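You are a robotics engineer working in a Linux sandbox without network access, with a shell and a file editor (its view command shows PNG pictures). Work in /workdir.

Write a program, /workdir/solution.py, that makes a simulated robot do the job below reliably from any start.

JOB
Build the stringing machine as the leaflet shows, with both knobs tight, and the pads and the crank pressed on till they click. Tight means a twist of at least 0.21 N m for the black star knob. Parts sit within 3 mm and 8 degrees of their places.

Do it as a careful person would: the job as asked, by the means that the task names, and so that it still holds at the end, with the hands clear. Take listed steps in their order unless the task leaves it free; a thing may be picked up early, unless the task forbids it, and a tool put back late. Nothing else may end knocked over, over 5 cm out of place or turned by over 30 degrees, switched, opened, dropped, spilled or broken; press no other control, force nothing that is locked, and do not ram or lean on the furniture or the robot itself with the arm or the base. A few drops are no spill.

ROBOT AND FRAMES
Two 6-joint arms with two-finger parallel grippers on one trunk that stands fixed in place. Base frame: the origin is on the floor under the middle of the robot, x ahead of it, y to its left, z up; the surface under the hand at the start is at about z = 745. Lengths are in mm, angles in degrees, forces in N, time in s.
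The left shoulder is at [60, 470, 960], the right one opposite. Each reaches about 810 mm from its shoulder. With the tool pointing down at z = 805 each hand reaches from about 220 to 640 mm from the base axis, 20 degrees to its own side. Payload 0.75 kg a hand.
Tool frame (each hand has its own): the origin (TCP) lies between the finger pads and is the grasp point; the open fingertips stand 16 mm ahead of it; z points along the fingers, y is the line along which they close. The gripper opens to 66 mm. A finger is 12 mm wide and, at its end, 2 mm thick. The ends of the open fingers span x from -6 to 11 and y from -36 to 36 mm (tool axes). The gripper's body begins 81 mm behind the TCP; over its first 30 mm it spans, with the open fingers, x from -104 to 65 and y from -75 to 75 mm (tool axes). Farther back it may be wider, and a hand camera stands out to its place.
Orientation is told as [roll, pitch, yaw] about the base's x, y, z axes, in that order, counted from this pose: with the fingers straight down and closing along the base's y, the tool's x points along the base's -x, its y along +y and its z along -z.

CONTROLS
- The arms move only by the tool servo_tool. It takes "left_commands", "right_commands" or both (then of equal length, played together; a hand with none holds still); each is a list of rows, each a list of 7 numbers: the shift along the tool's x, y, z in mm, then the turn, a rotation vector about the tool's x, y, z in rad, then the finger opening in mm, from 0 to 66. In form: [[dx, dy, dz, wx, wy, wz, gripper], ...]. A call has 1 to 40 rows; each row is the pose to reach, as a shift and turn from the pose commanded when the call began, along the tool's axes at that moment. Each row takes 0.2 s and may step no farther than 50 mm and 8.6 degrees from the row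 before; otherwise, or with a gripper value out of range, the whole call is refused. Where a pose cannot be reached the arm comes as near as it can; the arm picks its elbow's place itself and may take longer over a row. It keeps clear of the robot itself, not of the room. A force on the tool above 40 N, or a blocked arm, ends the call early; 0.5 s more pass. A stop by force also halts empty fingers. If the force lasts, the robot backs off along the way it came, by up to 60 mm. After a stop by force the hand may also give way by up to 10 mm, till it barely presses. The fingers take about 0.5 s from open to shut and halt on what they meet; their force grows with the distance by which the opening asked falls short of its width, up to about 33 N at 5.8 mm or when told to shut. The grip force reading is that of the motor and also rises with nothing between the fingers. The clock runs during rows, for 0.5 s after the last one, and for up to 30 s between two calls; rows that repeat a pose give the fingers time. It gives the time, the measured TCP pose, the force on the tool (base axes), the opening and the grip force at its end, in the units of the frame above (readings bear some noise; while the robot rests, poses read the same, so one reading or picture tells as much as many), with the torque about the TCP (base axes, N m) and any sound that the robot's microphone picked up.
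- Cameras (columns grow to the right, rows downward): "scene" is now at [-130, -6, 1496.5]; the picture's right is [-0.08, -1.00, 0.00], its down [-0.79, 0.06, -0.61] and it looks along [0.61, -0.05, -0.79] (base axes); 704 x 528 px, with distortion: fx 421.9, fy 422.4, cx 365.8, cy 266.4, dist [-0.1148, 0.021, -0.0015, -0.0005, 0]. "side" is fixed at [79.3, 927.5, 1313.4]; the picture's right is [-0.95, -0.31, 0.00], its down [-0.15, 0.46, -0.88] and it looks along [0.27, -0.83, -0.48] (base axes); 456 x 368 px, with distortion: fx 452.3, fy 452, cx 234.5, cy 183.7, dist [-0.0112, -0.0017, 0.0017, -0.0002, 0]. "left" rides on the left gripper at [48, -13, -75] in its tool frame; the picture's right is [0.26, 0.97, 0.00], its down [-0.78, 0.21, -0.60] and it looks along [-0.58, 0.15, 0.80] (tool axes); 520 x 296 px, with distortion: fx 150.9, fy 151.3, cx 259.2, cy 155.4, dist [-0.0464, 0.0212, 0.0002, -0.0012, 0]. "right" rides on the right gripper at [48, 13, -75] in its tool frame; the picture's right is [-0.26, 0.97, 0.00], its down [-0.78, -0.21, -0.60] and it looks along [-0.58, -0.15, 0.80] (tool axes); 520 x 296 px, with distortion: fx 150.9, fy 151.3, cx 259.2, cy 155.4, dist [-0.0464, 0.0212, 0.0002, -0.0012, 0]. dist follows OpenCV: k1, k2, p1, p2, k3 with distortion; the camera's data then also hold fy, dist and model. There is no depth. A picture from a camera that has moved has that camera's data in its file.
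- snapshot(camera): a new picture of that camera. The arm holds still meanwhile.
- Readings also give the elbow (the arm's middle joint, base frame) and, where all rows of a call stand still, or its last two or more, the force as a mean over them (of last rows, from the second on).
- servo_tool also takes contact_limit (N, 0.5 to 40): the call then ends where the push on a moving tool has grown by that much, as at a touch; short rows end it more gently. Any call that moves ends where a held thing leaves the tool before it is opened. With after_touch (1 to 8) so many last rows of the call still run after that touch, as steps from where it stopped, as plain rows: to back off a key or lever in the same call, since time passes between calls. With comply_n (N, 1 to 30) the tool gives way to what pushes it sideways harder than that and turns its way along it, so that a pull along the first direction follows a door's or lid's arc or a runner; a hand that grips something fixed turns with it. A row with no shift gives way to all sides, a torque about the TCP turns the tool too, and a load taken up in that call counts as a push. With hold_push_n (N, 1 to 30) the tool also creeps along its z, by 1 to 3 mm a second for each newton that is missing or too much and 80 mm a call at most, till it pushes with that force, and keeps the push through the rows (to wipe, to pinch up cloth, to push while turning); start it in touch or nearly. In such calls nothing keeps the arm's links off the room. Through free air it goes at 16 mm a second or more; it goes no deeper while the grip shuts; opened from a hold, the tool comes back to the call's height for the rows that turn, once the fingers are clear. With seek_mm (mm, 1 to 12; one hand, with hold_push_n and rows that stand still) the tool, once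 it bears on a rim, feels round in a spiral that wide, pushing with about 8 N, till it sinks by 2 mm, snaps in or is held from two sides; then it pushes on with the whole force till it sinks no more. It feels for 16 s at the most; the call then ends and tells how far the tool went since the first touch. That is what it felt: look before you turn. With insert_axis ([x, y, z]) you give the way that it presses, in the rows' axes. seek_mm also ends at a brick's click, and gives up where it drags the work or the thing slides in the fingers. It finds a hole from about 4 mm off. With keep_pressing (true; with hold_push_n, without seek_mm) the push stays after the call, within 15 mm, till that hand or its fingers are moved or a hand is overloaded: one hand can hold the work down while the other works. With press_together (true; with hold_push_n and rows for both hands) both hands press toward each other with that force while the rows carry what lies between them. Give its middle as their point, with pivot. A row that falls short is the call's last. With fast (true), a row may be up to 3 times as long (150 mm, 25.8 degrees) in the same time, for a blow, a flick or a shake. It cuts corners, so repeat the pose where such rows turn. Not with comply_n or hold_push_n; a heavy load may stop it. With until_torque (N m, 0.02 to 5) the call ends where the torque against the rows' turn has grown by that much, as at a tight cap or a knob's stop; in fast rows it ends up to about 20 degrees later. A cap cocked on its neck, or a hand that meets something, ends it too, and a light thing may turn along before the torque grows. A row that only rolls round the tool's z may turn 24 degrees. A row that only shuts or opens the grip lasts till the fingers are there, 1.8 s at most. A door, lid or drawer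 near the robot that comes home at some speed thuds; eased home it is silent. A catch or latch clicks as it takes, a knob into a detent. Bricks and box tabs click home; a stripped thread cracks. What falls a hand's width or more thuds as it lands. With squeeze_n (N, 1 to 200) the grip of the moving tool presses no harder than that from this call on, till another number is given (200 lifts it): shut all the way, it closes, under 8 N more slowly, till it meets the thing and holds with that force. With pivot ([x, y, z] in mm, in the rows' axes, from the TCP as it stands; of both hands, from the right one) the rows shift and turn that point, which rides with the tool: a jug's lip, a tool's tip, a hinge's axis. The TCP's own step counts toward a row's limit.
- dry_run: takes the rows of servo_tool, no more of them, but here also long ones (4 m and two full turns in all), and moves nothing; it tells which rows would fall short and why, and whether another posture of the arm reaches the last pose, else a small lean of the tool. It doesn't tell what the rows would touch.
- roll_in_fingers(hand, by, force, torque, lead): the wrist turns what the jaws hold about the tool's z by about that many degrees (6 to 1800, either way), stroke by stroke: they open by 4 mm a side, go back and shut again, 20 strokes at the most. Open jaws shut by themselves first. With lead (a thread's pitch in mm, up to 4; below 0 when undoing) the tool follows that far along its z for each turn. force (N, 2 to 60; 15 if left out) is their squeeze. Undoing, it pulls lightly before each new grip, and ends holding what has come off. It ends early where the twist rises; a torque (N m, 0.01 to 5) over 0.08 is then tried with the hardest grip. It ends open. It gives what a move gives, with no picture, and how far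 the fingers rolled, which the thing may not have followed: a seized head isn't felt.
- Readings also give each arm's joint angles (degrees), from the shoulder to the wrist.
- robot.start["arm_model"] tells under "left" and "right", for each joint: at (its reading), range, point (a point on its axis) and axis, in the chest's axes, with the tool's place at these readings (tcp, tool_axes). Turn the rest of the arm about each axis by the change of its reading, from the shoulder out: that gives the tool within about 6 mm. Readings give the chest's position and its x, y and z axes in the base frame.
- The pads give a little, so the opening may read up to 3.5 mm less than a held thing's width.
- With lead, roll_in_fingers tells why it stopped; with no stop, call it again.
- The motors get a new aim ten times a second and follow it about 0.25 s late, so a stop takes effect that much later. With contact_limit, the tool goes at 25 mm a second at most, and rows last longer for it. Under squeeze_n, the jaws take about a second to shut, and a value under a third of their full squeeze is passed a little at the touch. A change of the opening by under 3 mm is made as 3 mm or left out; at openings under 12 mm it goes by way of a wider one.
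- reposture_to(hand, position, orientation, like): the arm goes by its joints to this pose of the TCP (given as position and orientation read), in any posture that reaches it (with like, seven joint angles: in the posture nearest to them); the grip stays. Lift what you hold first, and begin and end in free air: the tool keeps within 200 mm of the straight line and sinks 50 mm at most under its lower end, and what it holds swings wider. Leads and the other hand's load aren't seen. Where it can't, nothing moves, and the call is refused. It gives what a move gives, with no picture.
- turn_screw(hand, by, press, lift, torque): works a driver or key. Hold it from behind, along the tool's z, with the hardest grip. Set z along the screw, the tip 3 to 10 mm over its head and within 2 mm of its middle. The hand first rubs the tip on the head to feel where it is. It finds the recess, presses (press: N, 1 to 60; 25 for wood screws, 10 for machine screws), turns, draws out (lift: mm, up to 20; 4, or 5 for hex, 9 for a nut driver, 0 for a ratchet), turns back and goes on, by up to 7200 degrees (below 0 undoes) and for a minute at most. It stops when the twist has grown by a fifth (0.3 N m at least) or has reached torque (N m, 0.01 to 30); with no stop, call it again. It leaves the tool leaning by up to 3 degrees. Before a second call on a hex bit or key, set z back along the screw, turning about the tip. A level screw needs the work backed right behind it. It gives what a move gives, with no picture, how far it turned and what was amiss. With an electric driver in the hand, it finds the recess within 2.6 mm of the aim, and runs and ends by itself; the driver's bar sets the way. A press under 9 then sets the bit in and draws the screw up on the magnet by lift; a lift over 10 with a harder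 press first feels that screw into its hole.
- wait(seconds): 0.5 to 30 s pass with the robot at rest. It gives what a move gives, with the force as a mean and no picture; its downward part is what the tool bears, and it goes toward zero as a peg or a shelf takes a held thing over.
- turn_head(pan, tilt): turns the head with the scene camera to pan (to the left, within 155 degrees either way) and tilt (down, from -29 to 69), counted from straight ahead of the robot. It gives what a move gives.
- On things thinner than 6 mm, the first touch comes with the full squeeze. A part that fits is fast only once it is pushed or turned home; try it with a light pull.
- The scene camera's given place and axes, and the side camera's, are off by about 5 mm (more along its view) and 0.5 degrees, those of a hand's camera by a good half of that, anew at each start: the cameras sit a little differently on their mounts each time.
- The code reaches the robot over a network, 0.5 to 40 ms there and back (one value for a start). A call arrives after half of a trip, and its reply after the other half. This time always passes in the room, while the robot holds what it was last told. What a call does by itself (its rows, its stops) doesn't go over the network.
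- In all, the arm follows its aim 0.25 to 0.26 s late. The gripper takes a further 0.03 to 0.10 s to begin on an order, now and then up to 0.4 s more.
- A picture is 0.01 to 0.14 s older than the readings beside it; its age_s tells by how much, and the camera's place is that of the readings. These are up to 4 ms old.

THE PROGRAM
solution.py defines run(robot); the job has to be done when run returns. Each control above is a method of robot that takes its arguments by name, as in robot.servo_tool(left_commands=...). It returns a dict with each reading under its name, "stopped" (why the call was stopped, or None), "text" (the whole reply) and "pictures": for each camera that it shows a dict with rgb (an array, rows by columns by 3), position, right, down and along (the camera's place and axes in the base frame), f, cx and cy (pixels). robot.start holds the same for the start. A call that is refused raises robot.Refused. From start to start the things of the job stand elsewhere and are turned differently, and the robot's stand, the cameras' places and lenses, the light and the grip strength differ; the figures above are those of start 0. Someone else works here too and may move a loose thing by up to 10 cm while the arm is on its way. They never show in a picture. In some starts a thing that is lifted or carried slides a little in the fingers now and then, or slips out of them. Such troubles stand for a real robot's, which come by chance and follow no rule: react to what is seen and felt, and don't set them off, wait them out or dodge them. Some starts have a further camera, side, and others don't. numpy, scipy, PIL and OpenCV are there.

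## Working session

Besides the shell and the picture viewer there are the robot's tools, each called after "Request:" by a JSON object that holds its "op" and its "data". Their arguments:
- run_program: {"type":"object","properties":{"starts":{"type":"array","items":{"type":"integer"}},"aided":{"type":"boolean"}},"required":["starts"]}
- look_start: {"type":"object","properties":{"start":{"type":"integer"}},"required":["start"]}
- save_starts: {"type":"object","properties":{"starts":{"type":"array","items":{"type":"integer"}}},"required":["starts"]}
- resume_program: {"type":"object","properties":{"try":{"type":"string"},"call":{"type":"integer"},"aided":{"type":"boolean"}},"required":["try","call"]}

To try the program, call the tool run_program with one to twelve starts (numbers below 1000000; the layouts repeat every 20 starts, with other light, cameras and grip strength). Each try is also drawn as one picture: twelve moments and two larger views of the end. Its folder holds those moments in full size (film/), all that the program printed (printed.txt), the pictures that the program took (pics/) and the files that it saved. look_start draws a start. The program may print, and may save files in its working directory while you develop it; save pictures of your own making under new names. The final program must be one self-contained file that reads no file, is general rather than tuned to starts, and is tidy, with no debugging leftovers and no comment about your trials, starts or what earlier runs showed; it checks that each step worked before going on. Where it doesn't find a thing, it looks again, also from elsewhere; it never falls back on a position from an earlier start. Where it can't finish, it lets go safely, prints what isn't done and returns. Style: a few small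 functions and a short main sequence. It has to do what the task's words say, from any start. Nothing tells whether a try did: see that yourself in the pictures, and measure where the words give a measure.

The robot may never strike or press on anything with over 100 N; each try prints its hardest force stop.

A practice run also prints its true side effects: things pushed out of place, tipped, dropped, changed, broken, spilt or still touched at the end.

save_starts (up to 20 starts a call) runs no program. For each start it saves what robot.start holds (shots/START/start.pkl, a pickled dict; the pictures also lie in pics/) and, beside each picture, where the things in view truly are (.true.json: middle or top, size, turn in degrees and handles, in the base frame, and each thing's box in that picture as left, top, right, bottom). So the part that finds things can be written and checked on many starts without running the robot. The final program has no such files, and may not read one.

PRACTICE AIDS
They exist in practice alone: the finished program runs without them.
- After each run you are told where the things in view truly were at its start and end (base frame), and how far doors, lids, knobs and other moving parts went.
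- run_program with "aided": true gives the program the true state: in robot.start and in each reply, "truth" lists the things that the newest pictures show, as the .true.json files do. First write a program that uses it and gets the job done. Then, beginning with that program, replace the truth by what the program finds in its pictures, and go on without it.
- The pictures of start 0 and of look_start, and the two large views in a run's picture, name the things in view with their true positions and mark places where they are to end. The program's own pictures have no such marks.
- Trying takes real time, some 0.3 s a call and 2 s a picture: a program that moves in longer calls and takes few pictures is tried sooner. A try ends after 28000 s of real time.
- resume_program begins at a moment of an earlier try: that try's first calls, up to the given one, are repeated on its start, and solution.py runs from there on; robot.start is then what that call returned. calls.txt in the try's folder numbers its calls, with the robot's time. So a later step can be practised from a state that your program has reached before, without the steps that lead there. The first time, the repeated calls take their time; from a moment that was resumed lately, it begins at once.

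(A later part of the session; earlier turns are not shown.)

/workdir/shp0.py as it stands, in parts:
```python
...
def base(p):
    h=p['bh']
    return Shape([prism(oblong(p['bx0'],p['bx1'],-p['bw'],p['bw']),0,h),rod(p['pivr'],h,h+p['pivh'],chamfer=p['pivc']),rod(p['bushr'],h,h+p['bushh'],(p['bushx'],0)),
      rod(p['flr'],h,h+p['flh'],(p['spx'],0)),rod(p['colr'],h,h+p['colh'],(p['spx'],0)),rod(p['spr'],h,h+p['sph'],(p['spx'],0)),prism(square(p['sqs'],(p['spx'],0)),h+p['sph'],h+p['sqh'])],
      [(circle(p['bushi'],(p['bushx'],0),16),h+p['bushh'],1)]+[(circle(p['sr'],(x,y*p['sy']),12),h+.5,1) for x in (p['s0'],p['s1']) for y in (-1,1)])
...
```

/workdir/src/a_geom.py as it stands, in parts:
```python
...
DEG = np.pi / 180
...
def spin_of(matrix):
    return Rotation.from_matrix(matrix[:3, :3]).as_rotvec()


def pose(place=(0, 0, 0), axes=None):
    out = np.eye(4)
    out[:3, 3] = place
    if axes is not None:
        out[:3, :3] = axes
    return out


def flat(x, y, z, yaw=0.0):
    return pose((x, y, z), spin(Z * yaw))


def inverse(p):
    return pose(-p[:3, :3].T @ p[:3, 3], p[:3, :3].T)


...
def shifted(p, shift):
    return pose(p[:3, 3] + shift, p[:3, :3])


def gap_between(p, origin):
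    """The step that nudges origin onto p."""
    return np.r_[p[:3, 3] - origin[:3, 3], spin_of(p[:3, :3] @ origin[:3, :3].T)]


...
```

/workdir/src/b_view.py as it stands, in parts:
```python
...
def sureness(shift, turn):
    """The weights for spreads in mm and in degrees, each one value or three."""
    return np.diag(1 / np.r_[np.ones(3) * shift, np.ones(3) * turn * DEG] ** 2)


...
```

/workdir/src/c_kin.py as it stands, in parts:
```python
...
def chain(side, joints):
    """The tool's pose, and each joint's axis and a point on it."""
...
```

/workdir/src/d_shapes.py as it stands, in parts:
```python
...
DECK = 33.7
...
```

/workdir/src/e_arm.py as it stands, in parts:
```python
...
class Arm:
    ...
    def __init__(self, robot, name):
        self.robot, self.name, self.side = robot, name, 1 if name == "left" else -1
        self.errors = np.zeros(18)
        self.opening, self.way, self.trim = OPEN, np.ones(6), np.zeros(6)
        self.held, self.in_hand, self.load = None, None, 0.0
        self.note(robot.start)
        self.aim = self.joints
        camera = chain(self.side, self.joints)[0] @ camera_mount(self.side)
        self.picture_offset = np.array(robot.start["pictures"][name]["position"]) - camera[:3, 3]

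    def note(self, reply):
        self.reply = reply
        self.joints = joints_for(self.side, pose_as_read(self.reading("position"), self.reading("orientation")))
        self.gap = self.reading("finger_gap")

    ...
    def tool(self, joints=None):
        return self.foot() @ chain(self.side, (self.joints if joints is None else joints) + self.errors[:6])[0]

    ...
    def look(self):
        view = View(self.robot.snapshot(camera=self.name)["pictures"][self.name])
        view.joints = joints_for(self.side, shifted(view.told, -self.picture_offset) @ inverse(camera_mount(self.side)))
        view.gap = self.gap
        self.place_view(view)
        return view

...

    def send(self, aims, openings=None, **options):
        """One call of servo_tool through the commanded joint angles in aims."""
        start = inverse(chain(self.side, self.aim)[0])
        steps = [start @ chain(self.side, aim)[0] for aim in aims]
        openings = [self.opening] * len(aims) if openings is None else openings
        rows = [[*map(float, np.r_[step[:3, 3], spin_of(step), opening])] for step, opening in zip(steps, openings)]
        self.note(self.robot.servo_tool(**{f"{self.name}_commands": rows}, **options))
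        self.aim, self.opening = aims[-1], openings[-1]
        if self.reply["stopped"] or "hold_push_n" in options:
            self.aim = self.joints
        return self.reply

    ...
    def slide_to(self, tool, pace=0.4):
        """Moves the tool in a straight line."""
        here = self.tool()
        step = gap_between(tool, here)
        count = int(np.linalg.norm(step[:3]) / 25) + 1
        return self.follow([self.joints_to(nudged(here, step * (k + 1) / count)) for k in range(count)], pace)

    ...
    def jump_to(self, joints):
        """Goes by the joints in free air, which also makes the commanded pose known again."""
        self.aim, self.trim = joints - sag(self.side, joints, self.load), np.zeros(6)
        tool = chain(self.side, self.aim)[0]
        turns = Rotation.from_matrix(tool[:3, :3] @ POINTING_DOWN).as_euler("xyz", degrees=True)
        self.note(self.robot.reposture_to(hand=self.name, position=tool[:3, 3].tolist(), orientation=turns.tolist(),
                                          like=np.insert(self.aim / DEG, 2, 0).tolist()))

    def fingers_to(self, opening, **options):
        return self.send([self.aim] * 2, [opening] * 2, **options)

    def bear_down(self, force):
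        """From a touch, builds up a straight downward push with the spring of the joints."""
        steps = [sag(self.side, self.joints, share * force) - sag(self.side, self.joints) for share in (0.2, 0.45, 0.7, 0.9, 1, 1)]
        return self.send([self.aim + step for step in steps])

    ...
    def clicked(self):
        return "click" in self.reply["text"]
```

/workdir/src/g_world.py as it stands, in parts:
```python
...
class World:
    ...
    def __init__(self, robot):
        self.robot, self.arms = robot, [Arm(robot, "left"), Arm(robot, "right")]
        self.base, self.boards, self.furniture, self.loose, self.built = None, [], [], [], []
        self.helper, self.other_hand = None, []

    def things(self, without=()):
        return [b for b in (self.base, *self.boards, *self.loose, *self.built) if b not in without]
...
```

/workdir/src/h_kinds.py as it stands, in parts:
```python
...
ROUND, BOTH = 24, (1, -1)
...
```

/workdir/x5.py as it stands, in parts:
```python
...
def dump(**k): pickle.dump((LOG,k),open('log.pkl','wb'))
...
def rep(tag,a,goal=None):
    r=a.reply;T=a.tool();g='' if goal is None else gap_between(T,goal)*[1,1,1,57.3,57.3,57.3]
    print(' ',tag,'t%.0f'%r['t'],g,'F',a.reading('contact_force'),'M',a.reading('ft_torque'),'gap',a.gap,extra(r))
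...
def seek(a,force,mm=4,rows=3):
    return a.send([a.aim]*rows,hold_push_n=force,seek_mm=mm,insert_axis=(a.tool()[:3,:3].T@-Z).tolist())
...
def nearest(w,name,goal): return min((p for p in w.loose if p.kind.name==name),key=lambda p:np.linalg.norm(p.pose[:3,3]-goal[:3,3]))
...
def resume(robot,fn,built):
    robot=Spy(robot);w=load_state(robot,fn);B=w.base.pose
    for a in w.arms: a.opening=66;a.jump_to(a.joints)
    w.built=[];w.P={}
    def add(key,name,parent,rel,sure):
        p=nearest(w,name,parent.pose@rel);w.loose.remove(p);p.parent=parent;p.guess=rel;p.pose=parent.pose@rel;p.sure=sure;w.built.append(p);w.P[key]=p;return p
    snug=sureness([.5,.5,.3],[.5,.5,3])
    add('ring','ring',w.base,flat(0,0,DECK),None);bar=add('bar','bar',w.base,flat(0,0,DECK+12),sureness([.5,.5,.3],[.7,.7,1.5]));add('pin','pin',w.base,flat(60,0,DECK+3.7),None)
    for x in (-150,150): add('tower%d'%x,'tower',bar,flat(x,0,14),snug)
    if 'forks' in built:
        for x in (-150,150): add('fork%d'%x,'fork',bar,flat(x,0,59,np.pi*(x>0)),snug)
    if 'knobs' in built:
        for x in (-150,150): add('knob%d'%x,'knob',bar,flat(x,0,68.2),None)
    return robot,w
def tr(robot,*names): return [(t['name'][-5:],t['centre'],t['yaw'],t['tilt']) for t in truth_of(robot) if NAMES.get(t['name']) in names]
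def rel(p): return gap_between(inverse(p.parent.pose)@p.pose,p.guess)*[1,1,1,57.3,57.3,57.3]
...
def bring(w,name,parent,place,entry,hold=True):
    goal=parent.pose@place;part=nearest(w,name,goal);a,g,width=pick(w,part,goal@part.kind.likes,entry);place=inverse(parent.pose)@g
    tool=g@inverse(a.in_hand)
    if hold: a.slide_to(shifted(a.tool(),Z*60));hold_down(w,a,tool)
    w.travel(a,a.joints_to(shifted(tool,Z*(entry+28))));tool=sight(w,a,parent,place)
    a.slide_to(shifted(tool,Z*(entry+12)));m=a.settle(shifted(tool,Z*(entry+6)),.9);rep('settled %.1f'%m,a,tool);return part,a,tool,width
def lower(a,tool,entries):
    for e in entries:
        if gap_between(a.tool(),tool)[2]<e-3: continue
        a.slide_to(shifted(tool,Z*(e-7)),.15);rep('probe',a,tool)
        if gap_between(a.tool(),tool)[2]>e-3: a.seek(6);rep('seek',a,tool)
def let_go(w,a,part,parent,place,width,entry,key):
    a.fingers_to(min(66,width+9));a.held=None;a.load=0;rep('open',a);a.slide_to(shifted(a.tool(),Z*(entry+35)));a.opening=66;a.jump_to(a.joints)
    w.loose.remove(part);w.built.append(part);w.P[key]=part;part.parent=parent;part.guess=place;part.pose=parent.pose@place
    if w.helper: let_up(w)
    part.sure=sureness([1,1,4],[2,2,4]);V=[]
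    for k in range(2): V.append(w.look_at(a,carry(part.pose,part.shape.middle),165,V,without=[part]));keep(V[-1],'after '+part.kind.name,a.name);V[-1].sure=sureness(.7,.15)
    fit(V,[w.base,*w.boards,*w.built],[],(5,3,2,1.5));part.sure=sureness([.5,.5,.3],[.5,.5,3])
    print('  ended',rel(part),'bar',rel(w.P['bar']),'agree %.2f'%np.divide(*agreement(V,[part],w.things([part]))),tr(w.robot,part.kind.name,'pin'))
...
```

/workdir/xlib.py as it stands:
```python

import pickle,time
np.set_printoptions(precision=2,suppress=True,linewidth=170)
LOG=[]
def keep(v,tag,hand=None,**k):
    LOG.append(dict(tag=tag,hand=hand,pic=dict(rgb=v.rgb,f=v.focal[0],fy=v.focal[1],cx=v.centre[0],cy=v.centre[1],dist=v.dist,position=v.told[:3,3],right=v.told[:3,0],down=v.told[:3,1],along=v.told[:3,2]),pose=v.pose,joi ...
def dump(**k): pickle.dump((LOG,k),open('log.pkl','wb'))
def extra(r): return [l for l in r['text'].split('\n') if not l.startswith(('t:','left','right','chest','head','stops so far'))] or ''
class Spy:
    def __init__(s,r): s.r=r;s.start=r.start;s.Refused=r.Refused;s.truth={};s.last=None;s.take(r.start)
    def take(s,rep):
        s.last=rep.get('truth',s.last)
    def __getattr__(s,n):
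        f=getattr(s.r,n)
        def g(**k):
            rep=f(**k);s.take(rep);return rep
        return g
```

```bash
cd /workdir
python3 - <<'E'
s=open('src/e_arm.py').read()
s=s.replace('''        if self.reply["stopped"] or "hold_push_n" in options:
            self.aim = self.joints
''','''        self.other.note(self.reply)
        if self.reply["stopped"] or "hold_push_n" in options:
            self.aim = self.joints
        if self.reply["stopped"]:
            self.other.aim = self.other.joints
''').replace("        self.held, self.in_hand, self.load = None, None, 0.0\n","        self.held, self.in_hand, self.load, self.other = None, None, 0.0, None\n")
open('src/e_arm.py','w').write(s)
s=open('src/g_world.py').read()
s=s.replace("        self.helper, self.other_hand = None, []\n","        self.helper, self.other_hand = None, []\n        self.arms[0].other, self.arms[1].other = self.arms[::-1]\n")
open('src/g_world.py','w').write(s)
s=open('x5lib.py').read()
s=s.replace("    for a in w.arms: a.opening=66;a.jump_to(a.joints)\n","""    for a in w.arms:
        if a.gap<60:
            a.opening=min(66,a.gap+14) if a.gap>1 else 0;a.fingers_to(a.opening);a.slide_to(shifted(a.tool(),Z*60))
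        a.opening=66;a.jump_to(a.joints)
""")
open('x5lib.py','w').write(s)
E
cat > x7run.py <<'E'
def press(a,tool,entry):
    a.slide_to(shifted(tool,Z*(entry-7)),.15);rep('probe',a,tool)
    if gap_between(a.tool(),tool)[2]>entry-3: a.seek(6);rep('seek',a,tool)
    a.slide_to(shifted(tool,Z*0),.15);rep('seat',a,tool)
    for f in range(8):
        a.bear_down(3.5);rep('press',a,tool);c=a.clicked();a.look();print('   ',[t for t in tr(a.robot,a.held.kind.name,'bar','pin') if t[1][2]>790])
        if c or a.reply['stopped']: break
def run(robot):
    robot,w=resume(robot,'/workdir/runs/011_start0/s0.pkl',('forks',));B=w.base.pose;bar=w.P['bar'];bar.sure=sureness([.5,.5,.05],[.05,.05,1.5])
    for p in w.built[3:]: p.sure=sureness([.5,.5,.05],[.05,.05,3])
    p=nearest(w,'knob',flat(400,-300,760));w.loose.remove(p);w.built.append(p);p.parent=bar;p.guess=flat(150,0,68.2);p.pose=bar.pose@p.guess
    try:
        for key,y in (('fork150',70),('fork150',-70)):
            place=flat(42,y,9.2);part,a,tool,width=bring(w,'pad',w.P[key],place,13);press(a,tool,13);let_go(w,a,part,w.P[key],place,width,13,key+'p')
        for n,z,e in (('wheel',46,(54,43.5)),('drum',56.2,(44,33))):
            place=flat(236.5,0,DECK+z);part,a,tool,width=bring(w,n,w.base,place,e[0],False);lower(a,tool,e);a.slide_to(shifted(tool,-Z),.2);rep('seat',a,tool);let_go(w,a,part,w.base,place,width,e[0],n)
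        place=flat(236.5,0,DECK+90);part,a,tool,width=bring(w,'crank',w.base,place,10,False);press(a,tool,10);let_go(w,a,part,w.base,place,width,10,'crank')
    finally: dump(base=B)
E
sed -i "s/^def tr(robot,\*names): return \[(t\['name'\]\[-5:\],t\['centre'\],t\['yaw'\],t\['tilt'\]) for t in truth_of(robot) if NAMES.get(t\['name'\]) in names\]/def tr(robot,*names): return [(t['name'][-3:],[int(c) for c in t['centre']],int(t['yaw']),t['tilt']) for t in truth_of(robot) if NAMES.get(t['name']) in names and t['centre'][2]>780]/" x5lib.py
cat xlib.py x4lib.py x5lib.py x6lib.py x7run.py > x5.py; ./mk.sh x5.py
```

```text
(no output)
```

Request:
{"op": "resume_program", "data": {"try": "runs/017_start0", "call": 453, "aided": true}}

```text
start 0: the program crashed; ended at 1110 s after 57 calls; force stops 0; side effects: sm table is still touched; picture: runs/020_start0/film.png
truly, at the start (base frame, mm): white bearing ring middle [398.0, 371.0, 760.0], turned -71.0 degrees; turntable bar middle [269.0, -31.0, 786.0], turned 95.0 degrees; yellow lock pin middle [268.0, 383.0, 775.0], turned 95.0 degrees; black tower middle [405.0, 284.0, 776.0], turned 18.0 degrees; support fork middle [558.0, 400.0, 765.0], turned 74.0 degrees; black tower middle [396.0, -413.0, 776.0], turned 90.0 degrees; support fork middle [564.0, -386.0, 765.0], turned -140.0 degrees; toothed wheel middle [276.0, -266.0, 759.0], turned 161.0 degrees; green string drum middle [386.0, -274.0, 771.0], turned 90.0 degrees; black star knob middle [230.0, 297.0, 759.0], turned 100.0 degrees; red side pad middle [303.0, 334.0, 764.0], turned 141.0 degrees; red side pad middle [357.0, 455.0, 764.0], turned 106.0 degrees; black star knob middle [391.0, -345.0, 765.0], turned 90.0 degrees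; red side pad middle [383.0, -464.0, 755.0], turned -12.0 degrees; red side pad middle [264.0, -373.0, 764.0], turned -9.0 degrees; winding crank middle [324.0, -379.0, 774.0], turned -90.0 degrees
truly, at the end (base frame, mm): white bearing ring middle [437.0, 75.0, 785.0], turned -109.0 degrees; turntable bar middle [437.0, 75.0, 832.0], turned 88.0 degrees; yellow lock pin middle [435.0, 15.0, 805.0], turned -137.0 degrees; black tower middle [441.0, 224.0, 826.0], turned 87.0 degrees; support fork middle [441.0, 216.0, 859.0], turned -92.0 degrees; black tower middle [432.0, -75.0, 829.0], turned 177.0 degrees; support fork middle [432.0, -66.0, 862.0], turned 88.0 degrees; toothed wheel middle [276.0, -266.0, 759.0], turned 162.0 degrees; green string drum middle [386.0, -274.0, 771.0], turned 90.0 degrees; black star knob middle [230.0, 297.0, 759.0], turned 100.0 degrees; red side pad middle [303.0, 334.0, 764.0], turned 141.0 degrees; red side pad middle [357.0, 455.0, 764.0], turned 106.0 degrees; black star knob middle [432.0, -75.0, 872.0], turned 59.0 degrees; red side pad middle [383.0, -464.0, 755.0], turned -12.0 degrees; red side pad middle [363.0, -31.0, 871.0], turned 26.0 degrees; winding crank middle [324.0, -379.0, 774.0], turned -90.0 degrees
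61, -33, 866], 27, 1)]
  press t1105 [-2.66 -0.72 -7.69 -0.5   0.53 -0.13] F [-1.4, -0.1, 25.6] M [-0.08, -0.24, 0.01] gap 17.0 
    [('bar', [435, 74, 833], 89, 2), ('pin', [435, 15, 803], -136, 2), ('pad', [361, -33, 864], 26, 2)]
  press t1106 [-2.98 -0.71 -8.23 -0.77  0.47 -0.01] F [-1.8, -2.6, 29.2] M [-0.05, -0.33, 0.01] gap 17.0 
    [('bar', [435, 74, 833], 89, 3), ('pin', [435, 15, 803], -136, 3), ('pad', [360, -33, 864], 26, 3)]
  open t1108  F [-0.8, -1.2, 29.3] M [0.01, -0.28, 0.05] gap 26.6 
  helper t1110 [ 1.37 -0.72  1.17 -0.67 -0.47 -0.12] F [0.9, 2.4, 32.6] M [-0.08, 0.16, 0.01] gap 0.0 
Traceback (most recent call last):
  File "solution.py", line 1223, in run
    place=flat(42,y,9.2);part,a,tool,width=bring(w,'pad',w.P[key],place,13);press(a,tool,13);let_go(w,a,part,w.P[key],place,width,13,key+'p')
                                                                                             ~~~~~~^^^^^^^^^^^^^^^^^^^^^^^^^^^^^^^^^^^^^^^^^^
  File "solution.py", line 1205, in let_go
    if w.helper: let_up(w)
                 ~~~~~~^^^
  File "solution.py", line 1182, in let_up
    a=w.helper;a.note(w.arms[a.side>0].reply);rep('helper',a,w.ht);a.slide_to(shifted(a.tool(),Z*45));w.helper=None;w.other_hand=[];w.park(a)
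                                                                   ~~~~~~~~~~^^^^^^^^^^^^^^^^^^^^^^^^
  File "solution.py", line 614, in slide_to
    return self.follow([self.joints_to(nudged(here, step * (k + 1) / count)) for k in range(count)], pace)
           ~~~~~~~~~~~^^^^^^^^^^^^^^^^^^^^^^^^^^^^^^^^^^^^^^^^^^^^^^^^^^^^^^^^^^^^^^^^^^^^^^^^^^^^^^^^^^^^
  File "solution.py", line 605, in follow
    if self.send(aims[first:first + 22])["stopped"]:
       ~~~~~~~~~^^^^^^^^^^^^^^^^^^^^^^^^
  File "solution.py", line 575, in send
    self.note(self.robot.servo_tool(**{f"{self.name}_commands": rows}, **options))
              ~~~~~~~~~~~~~~~~~~~~~^^^^^^^^^^^^^^^^^^^^^^^^^^^^^^^^^^^^^^^^^^^^^^
  File "solution.py", line 1053, in g
    rep=f(**k);s.take(rep);return rep
Refused: row 1 steps farther than a row can; nothing moved
```

```bash
cd /workdir; cat runs/020*/printed.txt | grep -v -E '^  (down|shut|lift|poke|touch|open)' | cut -c1-250 | head -60
```

```text
pad right cost 0.5 lean 0 open 36 agree 0.69 0.0s [ 270.37 -374.22  753.69]
  hold t1074 [ 0.32 -1.15  1.16 -0.46 -0.14 -0.34] F [9.0, -5.1, 33.1] M [0.12, 0.34, -0.04] gap 0.0 
  in hand moved [-0.66  0.01 -0.24 -0.    0.02  0.  ] agree 0.60 view [ 0.93 -0.23 -0.26  0.04 -0.03 -0.03] bar [-0.16 -0.    0.   -0.   -0.01 -0.31]
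  settled 0.6 t1089 [ 0.2  -0.3  18.33  0.21  0.32 -0.18] F [1.7, 1.8, 4.0] M [-0.11, 0.0, 0.16] gap 16.6 
  probe t1091 [-0.07  0.14  5.56 -0.19  0.45 -0.2 ] F [-0.3, -0.6, 2.7] M [-0.03, 0.08, -0.07] gap 16.6 
  seat t1092 [ 0.34  0.44  1.09 -0.07  0.26 -0.21] F [7.8, 8.9, 9.3] M [-0.07, 0.19, 0.07] gap 16.6 
  press t1094 [ 0.24  0.35  0.91  0.04  0.07 -0.21] F [3.4, 4.6, 11.3] M [-0.14, 0.09, -0.09] gap 16.6 
    [('bar', [436, 74, 832], 89, 0), ('pin', [436, 15, 804], -135, 0), ('pad', [364, -32, 871], 27, 1)]
  press t1096 [ 0.04  0.05  0.1   0.04  0.07 -0.31] F [4.6, 3.7, 12.3] M [-0.01, 0.16, 0.08] gap 16.6 
    [('bar', [436, 74, 832], 89, 0), ('pin', [436, 15, 804], -135, 0), ('pad', [364, -33, 870], 27, 1)]
  press t1098 [-0.56 -0.44 -1.82 -0.1   0.04 -0.31] F [3.7, 4.3, 18.0] M [-0.09, 0.0, -0.06] gap 16.6 ['heard: snap']
    [('bar', [435, 74, 832], 89, 1), ('pin', [436, 15, 803], -135, 1), ('pad', [363, -33, 868], 27, 0)]
  press t1099 [-0.96 -0.64 -2.56 -0.38  0.34 -0.31] F [-3.7, -5.7, 17.7] M [0.21, -0.16, -0.14] gap 16.6 
    [('bar', [435, 74, 832], 89, 1), ('pin', [435, 15, 803], -135, 1), ('pad', [363, -33, 867], 27, 1)]
  press t1101 [-1.57 -0.54 -3.07 -0.38  0.34 -0.21] F [-4.1, -7.1, 20.7] M [0.24, -0.09, 0.1] gap 16.6 
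    [('bar', [435, 74, 832], 89, 2), ('pin', [435, 15, 803], -135, 2), ('pad', [362, -33, 867], 27, 1)]
  press t1103 [-2.06 -0.63 -5.76 -0.33  0.42 -0.23] F [5.2, 6.8, 25.3] M [-0.14, -0.08, 0.02] gap 16.6 
    [('bar', [435, 74, 832], 89, 2), ('pin', [435, 15, 803], -136, 2), ('pad', [361, -33, 866], 27, 1)]
  press t1105 [-2.66 -0.72 -7.69 -0.5   0.53 -0.13] F [-1.4, -0.1, 25.6] M [-0.08, -0.24, 0.01] gap 17.0 
    [('bar', [435, 74, 833], 89, 2), ('pin', [435, 15, 803], -136, 2), ('pad', [361, -33, 864], 26, 2)]
  press t1106 [-2.98 -0.71 -8.23 -0.77  0.47 -0.01] F [-1.8, -2.6, 29.2] M [-0.05, -0.33, 0.01] gap 17.0 
    [('bar', [435, 74, 833], 89, 3), ('pin', [435, 15, 803], -136, 3), ('pad', [360, -33, 864], 26, 3)]
  helper t1110 [ 1.37 -0.72  1.17 -0.67 -0.47 -0.12] F [0.9, 2.4, 32.6] M [-0.08, 0.16, 0.01] gap 0.0 
Traceback (most recent call last):
  File "solution.py", line 1223, in run
    place=flat(42,y,9.2);part,a,tool,width=bring(w,'pad',w.P[key],place,13);press(a,tool,13);let_go(w,a,part,w.P[key],place,width,13,key+'p')
                                                                                             ~~~~~~^^^^^^^^^^^^^^^^^^^^^^^^^^^^^^^^^^^^^^^^^^
  File "solution.py", line 1205, in let_go
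    if w.helper: let_up(w)
                 ~~~~~~^^^
  File "solution.py", line 1182, in let_up
    a=w.helper;a.note(w.arms[a.side>0].reply);rep('helper',a,w.ht);a.slide_to(shifted(a.tool(),Z*45));w.helper=None;w.other_hand=[];w.park(a)
                                                                   ~~~~~~~~~~^^^^^^^^^^^^^^^^^^^^^^^^
  File "solution.py", line 614, in slide_to
    return self.follow([self.joints_to(nudged(here, step * (k + 1) / count)) for k in range(count)], pace)
           ~~~~~~~~~~~^^^^^^^^^^^^^^^^^^^^^^^^^^^^^^^^^^^^^^^^^^^^^^^^^^^^^^^^^^^^^^^^^^^^^^^^^^^^^^^^^^^^
  File "solution.py", line 605, in follow
    if self.send(aims[first:first + 22])["stopped"]:
       ~~~~~~~~~^^^^^^^^^^^^^^^^^^^^^^^^
  File "solution.py", line 575, in send
    self.note(self.robot.servo_tool(**{f"{self.name}_commands": rows}, **options))
              ~~~~~~~~~~~~~~~~~~~~~^^^^^^^^^^^^^^^^^^^^^^^^^^^^^^^^^^^^^^^^^^^^^^
  File "solution.py", line 1053, in g
    rep=f(**k);s.take(rep);return rep
Refused: row 1 steps farther than a row can; nothing moved
```

```bash
cd /workdir
python3 - <<'E'
s=open('src/e_arm.py').read()
a=s.index("    def send(");b=s.index("        self.other.note")
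s=s[:a]+'''    def send(self, aims, **options):
        """One call of servo_tool through the commanded joint angles in aims, with rows put in where a step is too long."""
        path, start = [self.aim], inverse(chain(self.side, self.aim)[0])
        for aim in aims:
            step = gap_between(chain(self.side, aim)[0], chain(self.side, path[-1])[0])
            count = int(max(np.linalg.norm(step[:3]) / 46, np.linalg.norm(step[3:]) / (8.2 * DEG))) + 1
            path += list(np.linspace(path[-1], aim, count + 1)[1:])
        steps = [start @ chain(self.side, aim)[0] for aim in path[1:]]
        rows = [[*map(float, np.r_[step[:3, 3], spin_of(step), self.opening])] for step in steps]
        self.note(self.robot.servo_tool(**{f"{self.name}_commands": rows}, **options))
        self.aim = aims[-1]
'''+s[b:]
s=s.replace('''    def fingers_to(self, opening, **options):
        return self.send([self.aim] * 2, [opening] * 2, **options)
''','''    def fingers_to(self, opening):
        self.opening = opening
        self.send([self.aim] * 2)
''').replace('''return "click" in self.reply["text"]''','''return any(sound in self.reply["text"] for sound in ("snap", "click"))''')
open('src/e_arm.py','w').write(s)
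E
sed -i "s/for key,y in (('fork150',70),('fork150',-70)):/for key,y in (('fork150',-70),):/" x7run.py
cat xlib.py x4lib.py x5lib.py x6lib.py x7run.py > x5.py; ./mk.sh x5.py
```

```text
(no output)
```

Request:
{"op": "resume_program", "data": {"try": "runs/017_start0", "call": 453, "aided": true}}

```text
start 0: the program ran to its end; ended at 1335 s after 164 calls; force stops 0; side effects: none; picture: runs/021_start0/film.png
truly, at the start (base frame, mm): white bearing ring middle [398.0, 371.0, 760.0], turned -71.0 degrees; turntable bar middle [269.0, -31.0, 786.0], turned 95.0 degrees; yellow lock pin middle [268.0, 383.0, 775.0], turned 95.0 degrees; black tower middle [405.0, 284.0, 776.0], turned 18.0 degrees; support fork middle [558.0, 400.0, 765.0], turned 74.0 degrees; black tower middle [396.0, -413.0, 776.0], turned 90.0 degrees; support fork middle [564.0, -386.0, 765.0], turned -140.0 degrees; toothed wheel middle [276.0, -266.0, 759.0], turned 161.0 degrees; green string drum middle [386.0, -274.0, 771.0], turned 90.0 degrees; black star knob middle [230.0, 297.0, 759.0], turned 100.0 degrees; red side pad middle [303.0, 334.0, 764.0], turned 141.0 degrees; red side pad middle [357.0, 455.0, 764.0], turned 106.0 degrees; black star knob middle [391.0, -345.0, 765.0], turned 90.0 degrees; red side pad middle [383.0, -464.0, 755.0], turned -12.0 degrees; red side pad middle [264.0, -373.0, 764.0], turned -9.0 degrees; winding crank middle [324.0, -379.0, 774.0], turned -90.0 degrees
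truly, at the end (base frame, mm): white bearing ring middle [436.0, 75.0, 785.0], turned -108.0 degrees; turntable bar middle [435.0, 75.0, 832.0], turned 90.0 degrees; yellow lock pin middle [436.0, 15.0, 804.0], turned -135.0 degrees; black tower middle [435.0, 224.0, 828.0], turned 90.0 degrees; support fork middle [435.0, 215.0, 861.0], turned -90.0 degrees; black tower middle [436.0, -75.0, 827.0], turned 180.0 degrees; support fork middle [436.0, -67.0, 861.0], turned 90.0 degrees; toothed wheel middle [436.0, -162.0, 829.0], turned 168.0 degrees; green string drum middle [436.0, -162.0, 851.0], turned 106.0 degrees; black star knob middle [230.0, 297.0, 759.0], turned 100.0 degrees; red side pad middle [303.0, 334.0, 764.0], turned 141.0 degrees; red side pad middle [357.0, 455.0, 764.0], turned 106.0 degrees; black star knob middle [436.0, -75.0, 871.0], turned 62.0 degrees; red side pad middle [383.0, -464.0, 755.0], turned -12.0 degrees; red side pad middle [506.0, -33.0, 870.0], turned -76.0 degrees; winding crank middle [436.0, -187.0, 889.0], turned -90.0 degrees
-0.11, 0.01, 0.11] gap 42.9 
  seat t1254 [ 0.53  0.65  0.07  0.26 -0.18 -0.17] F [1.6, 0.4, 5.9] M [-0.07, 0.01, 0.08] gap 42.9 
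  open t1254  F [-1.5, -1.6, 2.0] M [0.07, -0.02, 0.08] gap 52.8 
  ended [-1.    0.2  -1.26  0.28 -0.26  0.07] bar [-0.97  0.    0.   -0.   -0.01  0.16] agree 0.67 [('pin', [436, 15, 804], -135, 0), ('rum', [436, -162, 851], 106, 0)]
crank right cost 0.7 lean 0 open 40 agree 0.62 0.0s [ 330.57 -355.91  753.75]
  down 0.4 t1292 [-0.73 -0.94  0.55 -0.07  0.1  -0.09] F [0.8, -0.2, 4.1] M [-0.08, 0.09, 0.09] gap 40.0 
  shut t1293 [-0.42 -0.96  0.28  0.02 -0.1  -0.09] F [1.8, 0.3, 4.5] M [-0.21, 0.08, -0.01] gap 21.4 
  lift t1296 [-0.93 -0.84 -0.38 -0.04  0.16  0.01] F [-1.6, 0.4, -6.8] M [0.09, -0.06, -0.1] gap 21.4 
  in hand moved [ 0.18  0.59 -0.03 -0.64 -0.13 -0.38] agree 0.42 view [-0.35  0.58  0.12  0.06 -0.    0.06] bar [ 0.  0. -0. -0. -0. -0.]
  settled 0.9 t1312 [-0.54 -0.6  16.48  0.15 -0.11 -0.13] F [-0.2, -0.9, 1.2] M [-0.05, -0.07, 0.13] gap 21.4 
  probe t1313 [-0.68  0.11  3.57  0.15 -0.01 -0.16] F [2.0, 0.5, 3.2] M [-0.07, 0.1, 0.12] gap 21.4 
  seat t1314 [-0.46  0.41  1.19  0.24 -0.12 -0.17] F [2.7, 0.3, 5.0] M [-0.06, 0.2, 0.12] gap 21.4 
  press t1316 [-0.86  0.11  0.67  0.15  0.08 -0.17] F [2.7, 0.9, 8.9] M [-0.02, 0.34, 0.13] gap 21.4 
    [('bar', [435, 75, 832], 90, 0), ('pin', [436, 15, 804], -135, 0), ('ank', [436, -187, 890], -90, 0)]
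  press t1318 [-0.86  0.31  0.57  0.15  0.09 -0.27] F [3.9, 2.8, 11.7] M [-0.13, 0.18, 0.07] gap 21.4 
    [('bar', [435, 75, 832], 90, 0), ('pin', [436, 15, 804], -135, 0), ('ank', [436, -187, 890], -90, 0)]
  press t1320 [-0.86  0.31  0.57  0.15  0.09 -0.27] F [-2.9, -4.4, 15.1] M [0.2, -0.03, 0.09] gap 21.4 
    [('bar', [435, 75, 832], 90, 0), ('pin', [436, 15, 804], -135, 0), ('ank', [435, -187, 890], -90, 0)]
  press t1321 [-0.86  0.31  0.57  0.15  0.09 -0.27] F [1.0, -0.4, 20.1] M [-0.06, 0.08, 0.07] gap 21.4 
    [('bar', [435, 75, 832], 90, 0), ('pin', [436, 15, 804], -135, 0), ('ank', [435, -187, 890], -90, 0)]
  press t1323 [-0.55  0.01 -0.33  0.15 -0.01 -0.27] F [5.6, 3.6, 22.5] M [-0.12, 0.14, 0.03] gap 21.4 ['heard: snap']
    [('bar', [435, 75, 832], 90, 0), ('pin', [436, 15, 804], -135, 0), ('ank', [436, -187, 889], -90, 0)]
  open t1324  F [-3.3, -4.7, 17.5] M [0.2, -0.24, 0.15] gap 30.1 
  ended [-0.12 -0.16  0.48 -0.33 -0.22 -0.28] bar [-0.59 -0.82  0.    0.   -0.    0.35] agree 0.71 [('pin', [436, 15, 804], -135, 0), ('ank', [436, -187, 889], -90, 0)]
```

```bash
cd /workdir; cat runs/021*/printed.txt | grep -v -E '^  (down|lift|poke|touch|open)' | cut -c1-250 | head -42
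```

```text
pad right cost 3.2 lean 20 open 36 agree 0.70 0.0s [ 270.33 -374.28  753.83]
  shut t1055 [-0.41 -1.06 -1.11 -0.13 -0.02  0.09] F [2.5, -0.1, 1.8] M [-0.01, -0.04, 0.11] gap 16.6 
  hold t1082 [ 0.54 -0.46  1.69 -0.57 -0.25 -0.12] F [1.1, 0.8, 30.1] M [-0.08, 0.16, -0.08] gap 0.0 
  in hand moved [-0.21  0.18  0.11  0.02 -0.03 -0.01] agree 0.98 view [ 0.15 -0.92  0.13  0.17  0.16  0.01] bar [ 0.15 -0.24 -0.    0.   -0.   -0.71]
  settled 0.9 t1103 [ 0.6   0.51 18.72  0.19 -0.35 -0.14] F [2.6, 2.4, 4.1] M [-0.17, 0.07, 0.13] gap 16.6 
  probe t1105 [ 1.85  0.29 10.54  0.25 -0.56 -0.19] F [-0.7, -1.6, 6.3] M [-0.14, 0.1, -0.06] gap 16.6 
  seek t1108 [ 2.83  0.44  1.41  0.72 -0.81 -0.37] F [0.7, 0.4, 0.4] M [0.03, -0.12, -0.06] gap 16.6 ['the right tool went since the first touch: [1.0, -0.2, -9.4]', 'stopped in row 3 (right hand): it sank and bears again, or is held from two sides; 
  seat t1110 [ 3.18  1.56  6.41  0.58 -0.94 -0.02] F [1.6, 0.9, -1.0] M [-0.06, 0.01, -0.11] gap 16.6 
  press t1112 [ 2.07  0.79  6.44  0.18 -0.49 -0.  ] F [-13.5, -14.1, -1.6] M [0.07, -0.08, -0.05] gap 16.6 
    [('bar', [436, 74, 832], 90, 0), ('pin', [436, 15, 804], -134, 0), ('pad', [506, -33, 875], -77, 0)]
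  press t1113 [ 2.11  0.48  2.05  0.24 -0.57 -0.02] F [4.2, 4.2, 4.1] M [-0.09, 0.11, -0.1] gap 16.6 
    [('bar', [436, 74, 832], 90, 0), ('pin', [436, 15, 804], -134, 0), ('pad', [506, -33, 871], -77, 0)]
  press t1115 [ 2.32 -0.51  0.52  0.04 -0.49 -0.05] F [3.1, 2.2, 6.8] M [0.05, 0.11, -0.04] gap 16.6 
    [('bar', [436, 74, 832], 90, 1), ('pin', [436, 15, 803], -134, 1), ('pad', [506, -34, 869], -77, 0)]
  press t1117 [ 3.13 -1.89 -1.45 -0.37 -0.18 -0.17] F [-8.1, -9.3, 7.0] M [0.1, -0.18, -0.01] gap 16.6 
    [('bar', [437, 74, 833], 89, 2), ('pin', [436, 15, 803], -135, 2), ('pad', [507, -36, 867], -77, 1)]
  press t1119 [ 4.75 -2.71 -3.81 -0.24 -0.47 -0.21] F [4.7, 1.9, 11.8] M [0.11, 0.02, 0.08] gap 16.6 
    [('bar', [438, 73, 833], 89, 4), ('pin', [437, 15, 804], -135, 4), ('pad', [508, -36, 865], -77, 1)]
  press t1120 [ 4.79 -2.81 -5.03 -0.23 -0.06 -0.21] F [3.3, -0.3, 14.1] M [0.26, 0.08, -0.02] gap 16.6 ['heard: snap']
    [('bar', [438, 73, 833], 89, 4), ('pin', [436, 15, 804], -135, 3), ('pad', [508, -36, 864], -78, 1)]
  helper t1125 [ 1.84 -0.85  4.   -1.12 -0.06  0.34] F [1.0, -0.1, 1.3] M [-0.03, 0.11, 0.08] gap 0.0 
  ended [ 0.45 -0.17  1.31  0.37 -0.66 -0.7 ] bar [-0.34 -0.8   0.01 -0.01  0.03  0.37] agree 0.59 [('pin', [436, 15, 804], -135, 0), ('pad', [506, -33, 870], -76, 0)]
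wheel right cost 0.1 lean 0 open 66 agree 0.59 0.0s [ 282.08 -265.41  754.19]
  shut t1170 [-1.21 -1.24 -1.03 -0.07  0.21 -0.52] F [1.3, 1.7, 4.5] M [-0.26, -0.07, -0.09] gap 55.4 
  in hand moved [ 0.16  0.55  0.49 -0.33  0.56  0.  ] agree 0.56 view [-0.08  0.98  0.71 -0.01 -0.01 -0.05] bar [-0.13  0.02  0.    0.   -0.01  0.91]
  settled 0.7 t1187 [-0.63  0.09 60.09  0.23 -0.27 -0.02] F [2.4, 0.8, 1.5] M [-0.12, 0.03, 0.18] gap 55.4 
  probe t1189 [-0.95  0.7  46.57  0.23  0.01 -0.15] F [-1.5, -1.8, 1.2] M [0.0, -0.14, 0.04] gap 55.4 
  probe t1190 [-0.31  0.29 37.17  0.15 -0.2  -0.17] F [1.8, 0.1, 1.8] M [0.01, 0.1, 0.05] gap 55.4 
  seat t1193 [-0.52  0.58  0.34  0.05 -0.15  0.04] F [-1.0, -0.9, 4.1] M [-0.15, 0.07, -0.13] gap 55.4 
  ended [0.01 0.04 0.64 0.6  0.13 0.27] bar [-0.86 -0.03  0.01 -0.   -0.03 -0.01] agree 0.61 [('pin', [436, 15, 804], -135, 0), ('eel', [436, -162, 829], 168, 0)]
drum right cost 0.0 lean 0 open 62 agree 0.65 0.0s [ 392.47 -274.63  753.68]
  shut t1230 [ 0.15 -0.03  0.53  0.14 -0.15  0.06] F [1.3, 1.7, 3.8] M [-0.01, 0.05, 0.06] gap 42.9 
  in hand moved [-0.46  0.2  -0.66  0.04 -0.55  0.02] agree 0.56 view [-0.05  0.61  0.66 -0.01 -0.08 -0.06] bar [-0.07  0.05  0.    0.   -0.    0.51]
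  settled 0.5 t1248 [ 0.37  0.16 50.39  0.29 -0.16 -0.04] F [2.1, 0.0, 2.4] M [-0.11, 0.02, 0.1] gap 42.9 
  probe t1250 [ 0.43  0.66 37.19  0.28 -0.16 -0.08] F [2.4, 0.7, 3.1] M [-0.15, 0.03, 0.16] gap 42.9 
  probe t1251 [ 0.18  0.87 26.87  0.21 -0.09 -0.1 ] F [1.3, -0.9, 3.3] M [-0.11, 0.01, 0.11] gap 42.9 
  seat t1254 [ 0.53  0.65  0.07  0.26 -0.18 -0.17] F [1.6, 0.4, 5.9] M [-0.07, 0.01, 0.08] gap 42.9 
  ended [-1.    0.2  -1.26  0.28 -0.26  0.07] bar [-0.97  0.    0.   -0.   -0.01  0.16] agree 0.67 [('pin', [436, 15, 804], -135, 0), ('rum', [436, -162, 851], 106, 0)]
crank right cost 0.7 lean 0 open 40 agree 0.62 0.0s [ 330.57 -355.91  753.75]
  shut t1293 [-0.42 -0.96  0.28  0.02 -0.1  -0.09] F [1.8, 0.3, 4.5] M [-0.21, 0.08, -0.01] gap 21.4 
  in hand moved [ 0.18  0.59 -0.03 -0.64 -0.13 -0.38] agree 0.42 view [-0.35  0.58  0.12  0.06 -0.    0.06] bar [ 0.  0. -0. -0. -0. -0.]
  settled 0.9 t1312 [-0.54 -0.6  16.48  0.15 -0.11 -0.13] F [-0.2, -0.9, 1.2] M [-0.05, -0.07, 0.13] gap 21.4 
```

```bash
cd /workdir; ls; wc -l src/*.py x*.py
```

```text
ba.py
ba2.py
dev.py
geo.py
init.pkl
lib.py
mk.sh
off.py
pics
runs
s1.pkl
s2.pkl
s3.pkl
shots
shp0.py
solution.py
src
start0
t1.py
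t2.py
t3.py
t4.py
t5.py
v
vw.py
x1.py
x2.py
x3.py
x4.py
x4lib.py
x4run.py
x5.py
x5lib.py
x5run.py
x6lib.py
x6run.py
x7run.py
xlib.py
  184 src/a_geom.py
  189 src/b_view.py
   53 src/c_kin.py
   60 src/d_shapes.py
  167 src/e_arm.py
  127 src/f_base.py
  128 src/g_world.py
   51 src/h_kinds.py
   82 src/i_plan.py
   26 x1.py
   48 x2.py
   40 x3.py
  103 x4.py
   78 x4lib.py
   11 x4run.py
  190 x5.py
   21 x5lib.py
   10 x5run.py
   56 x6lib.py
    7 x6run.py
   18 x7run.py
   17 xlib.py
 1666 total
```

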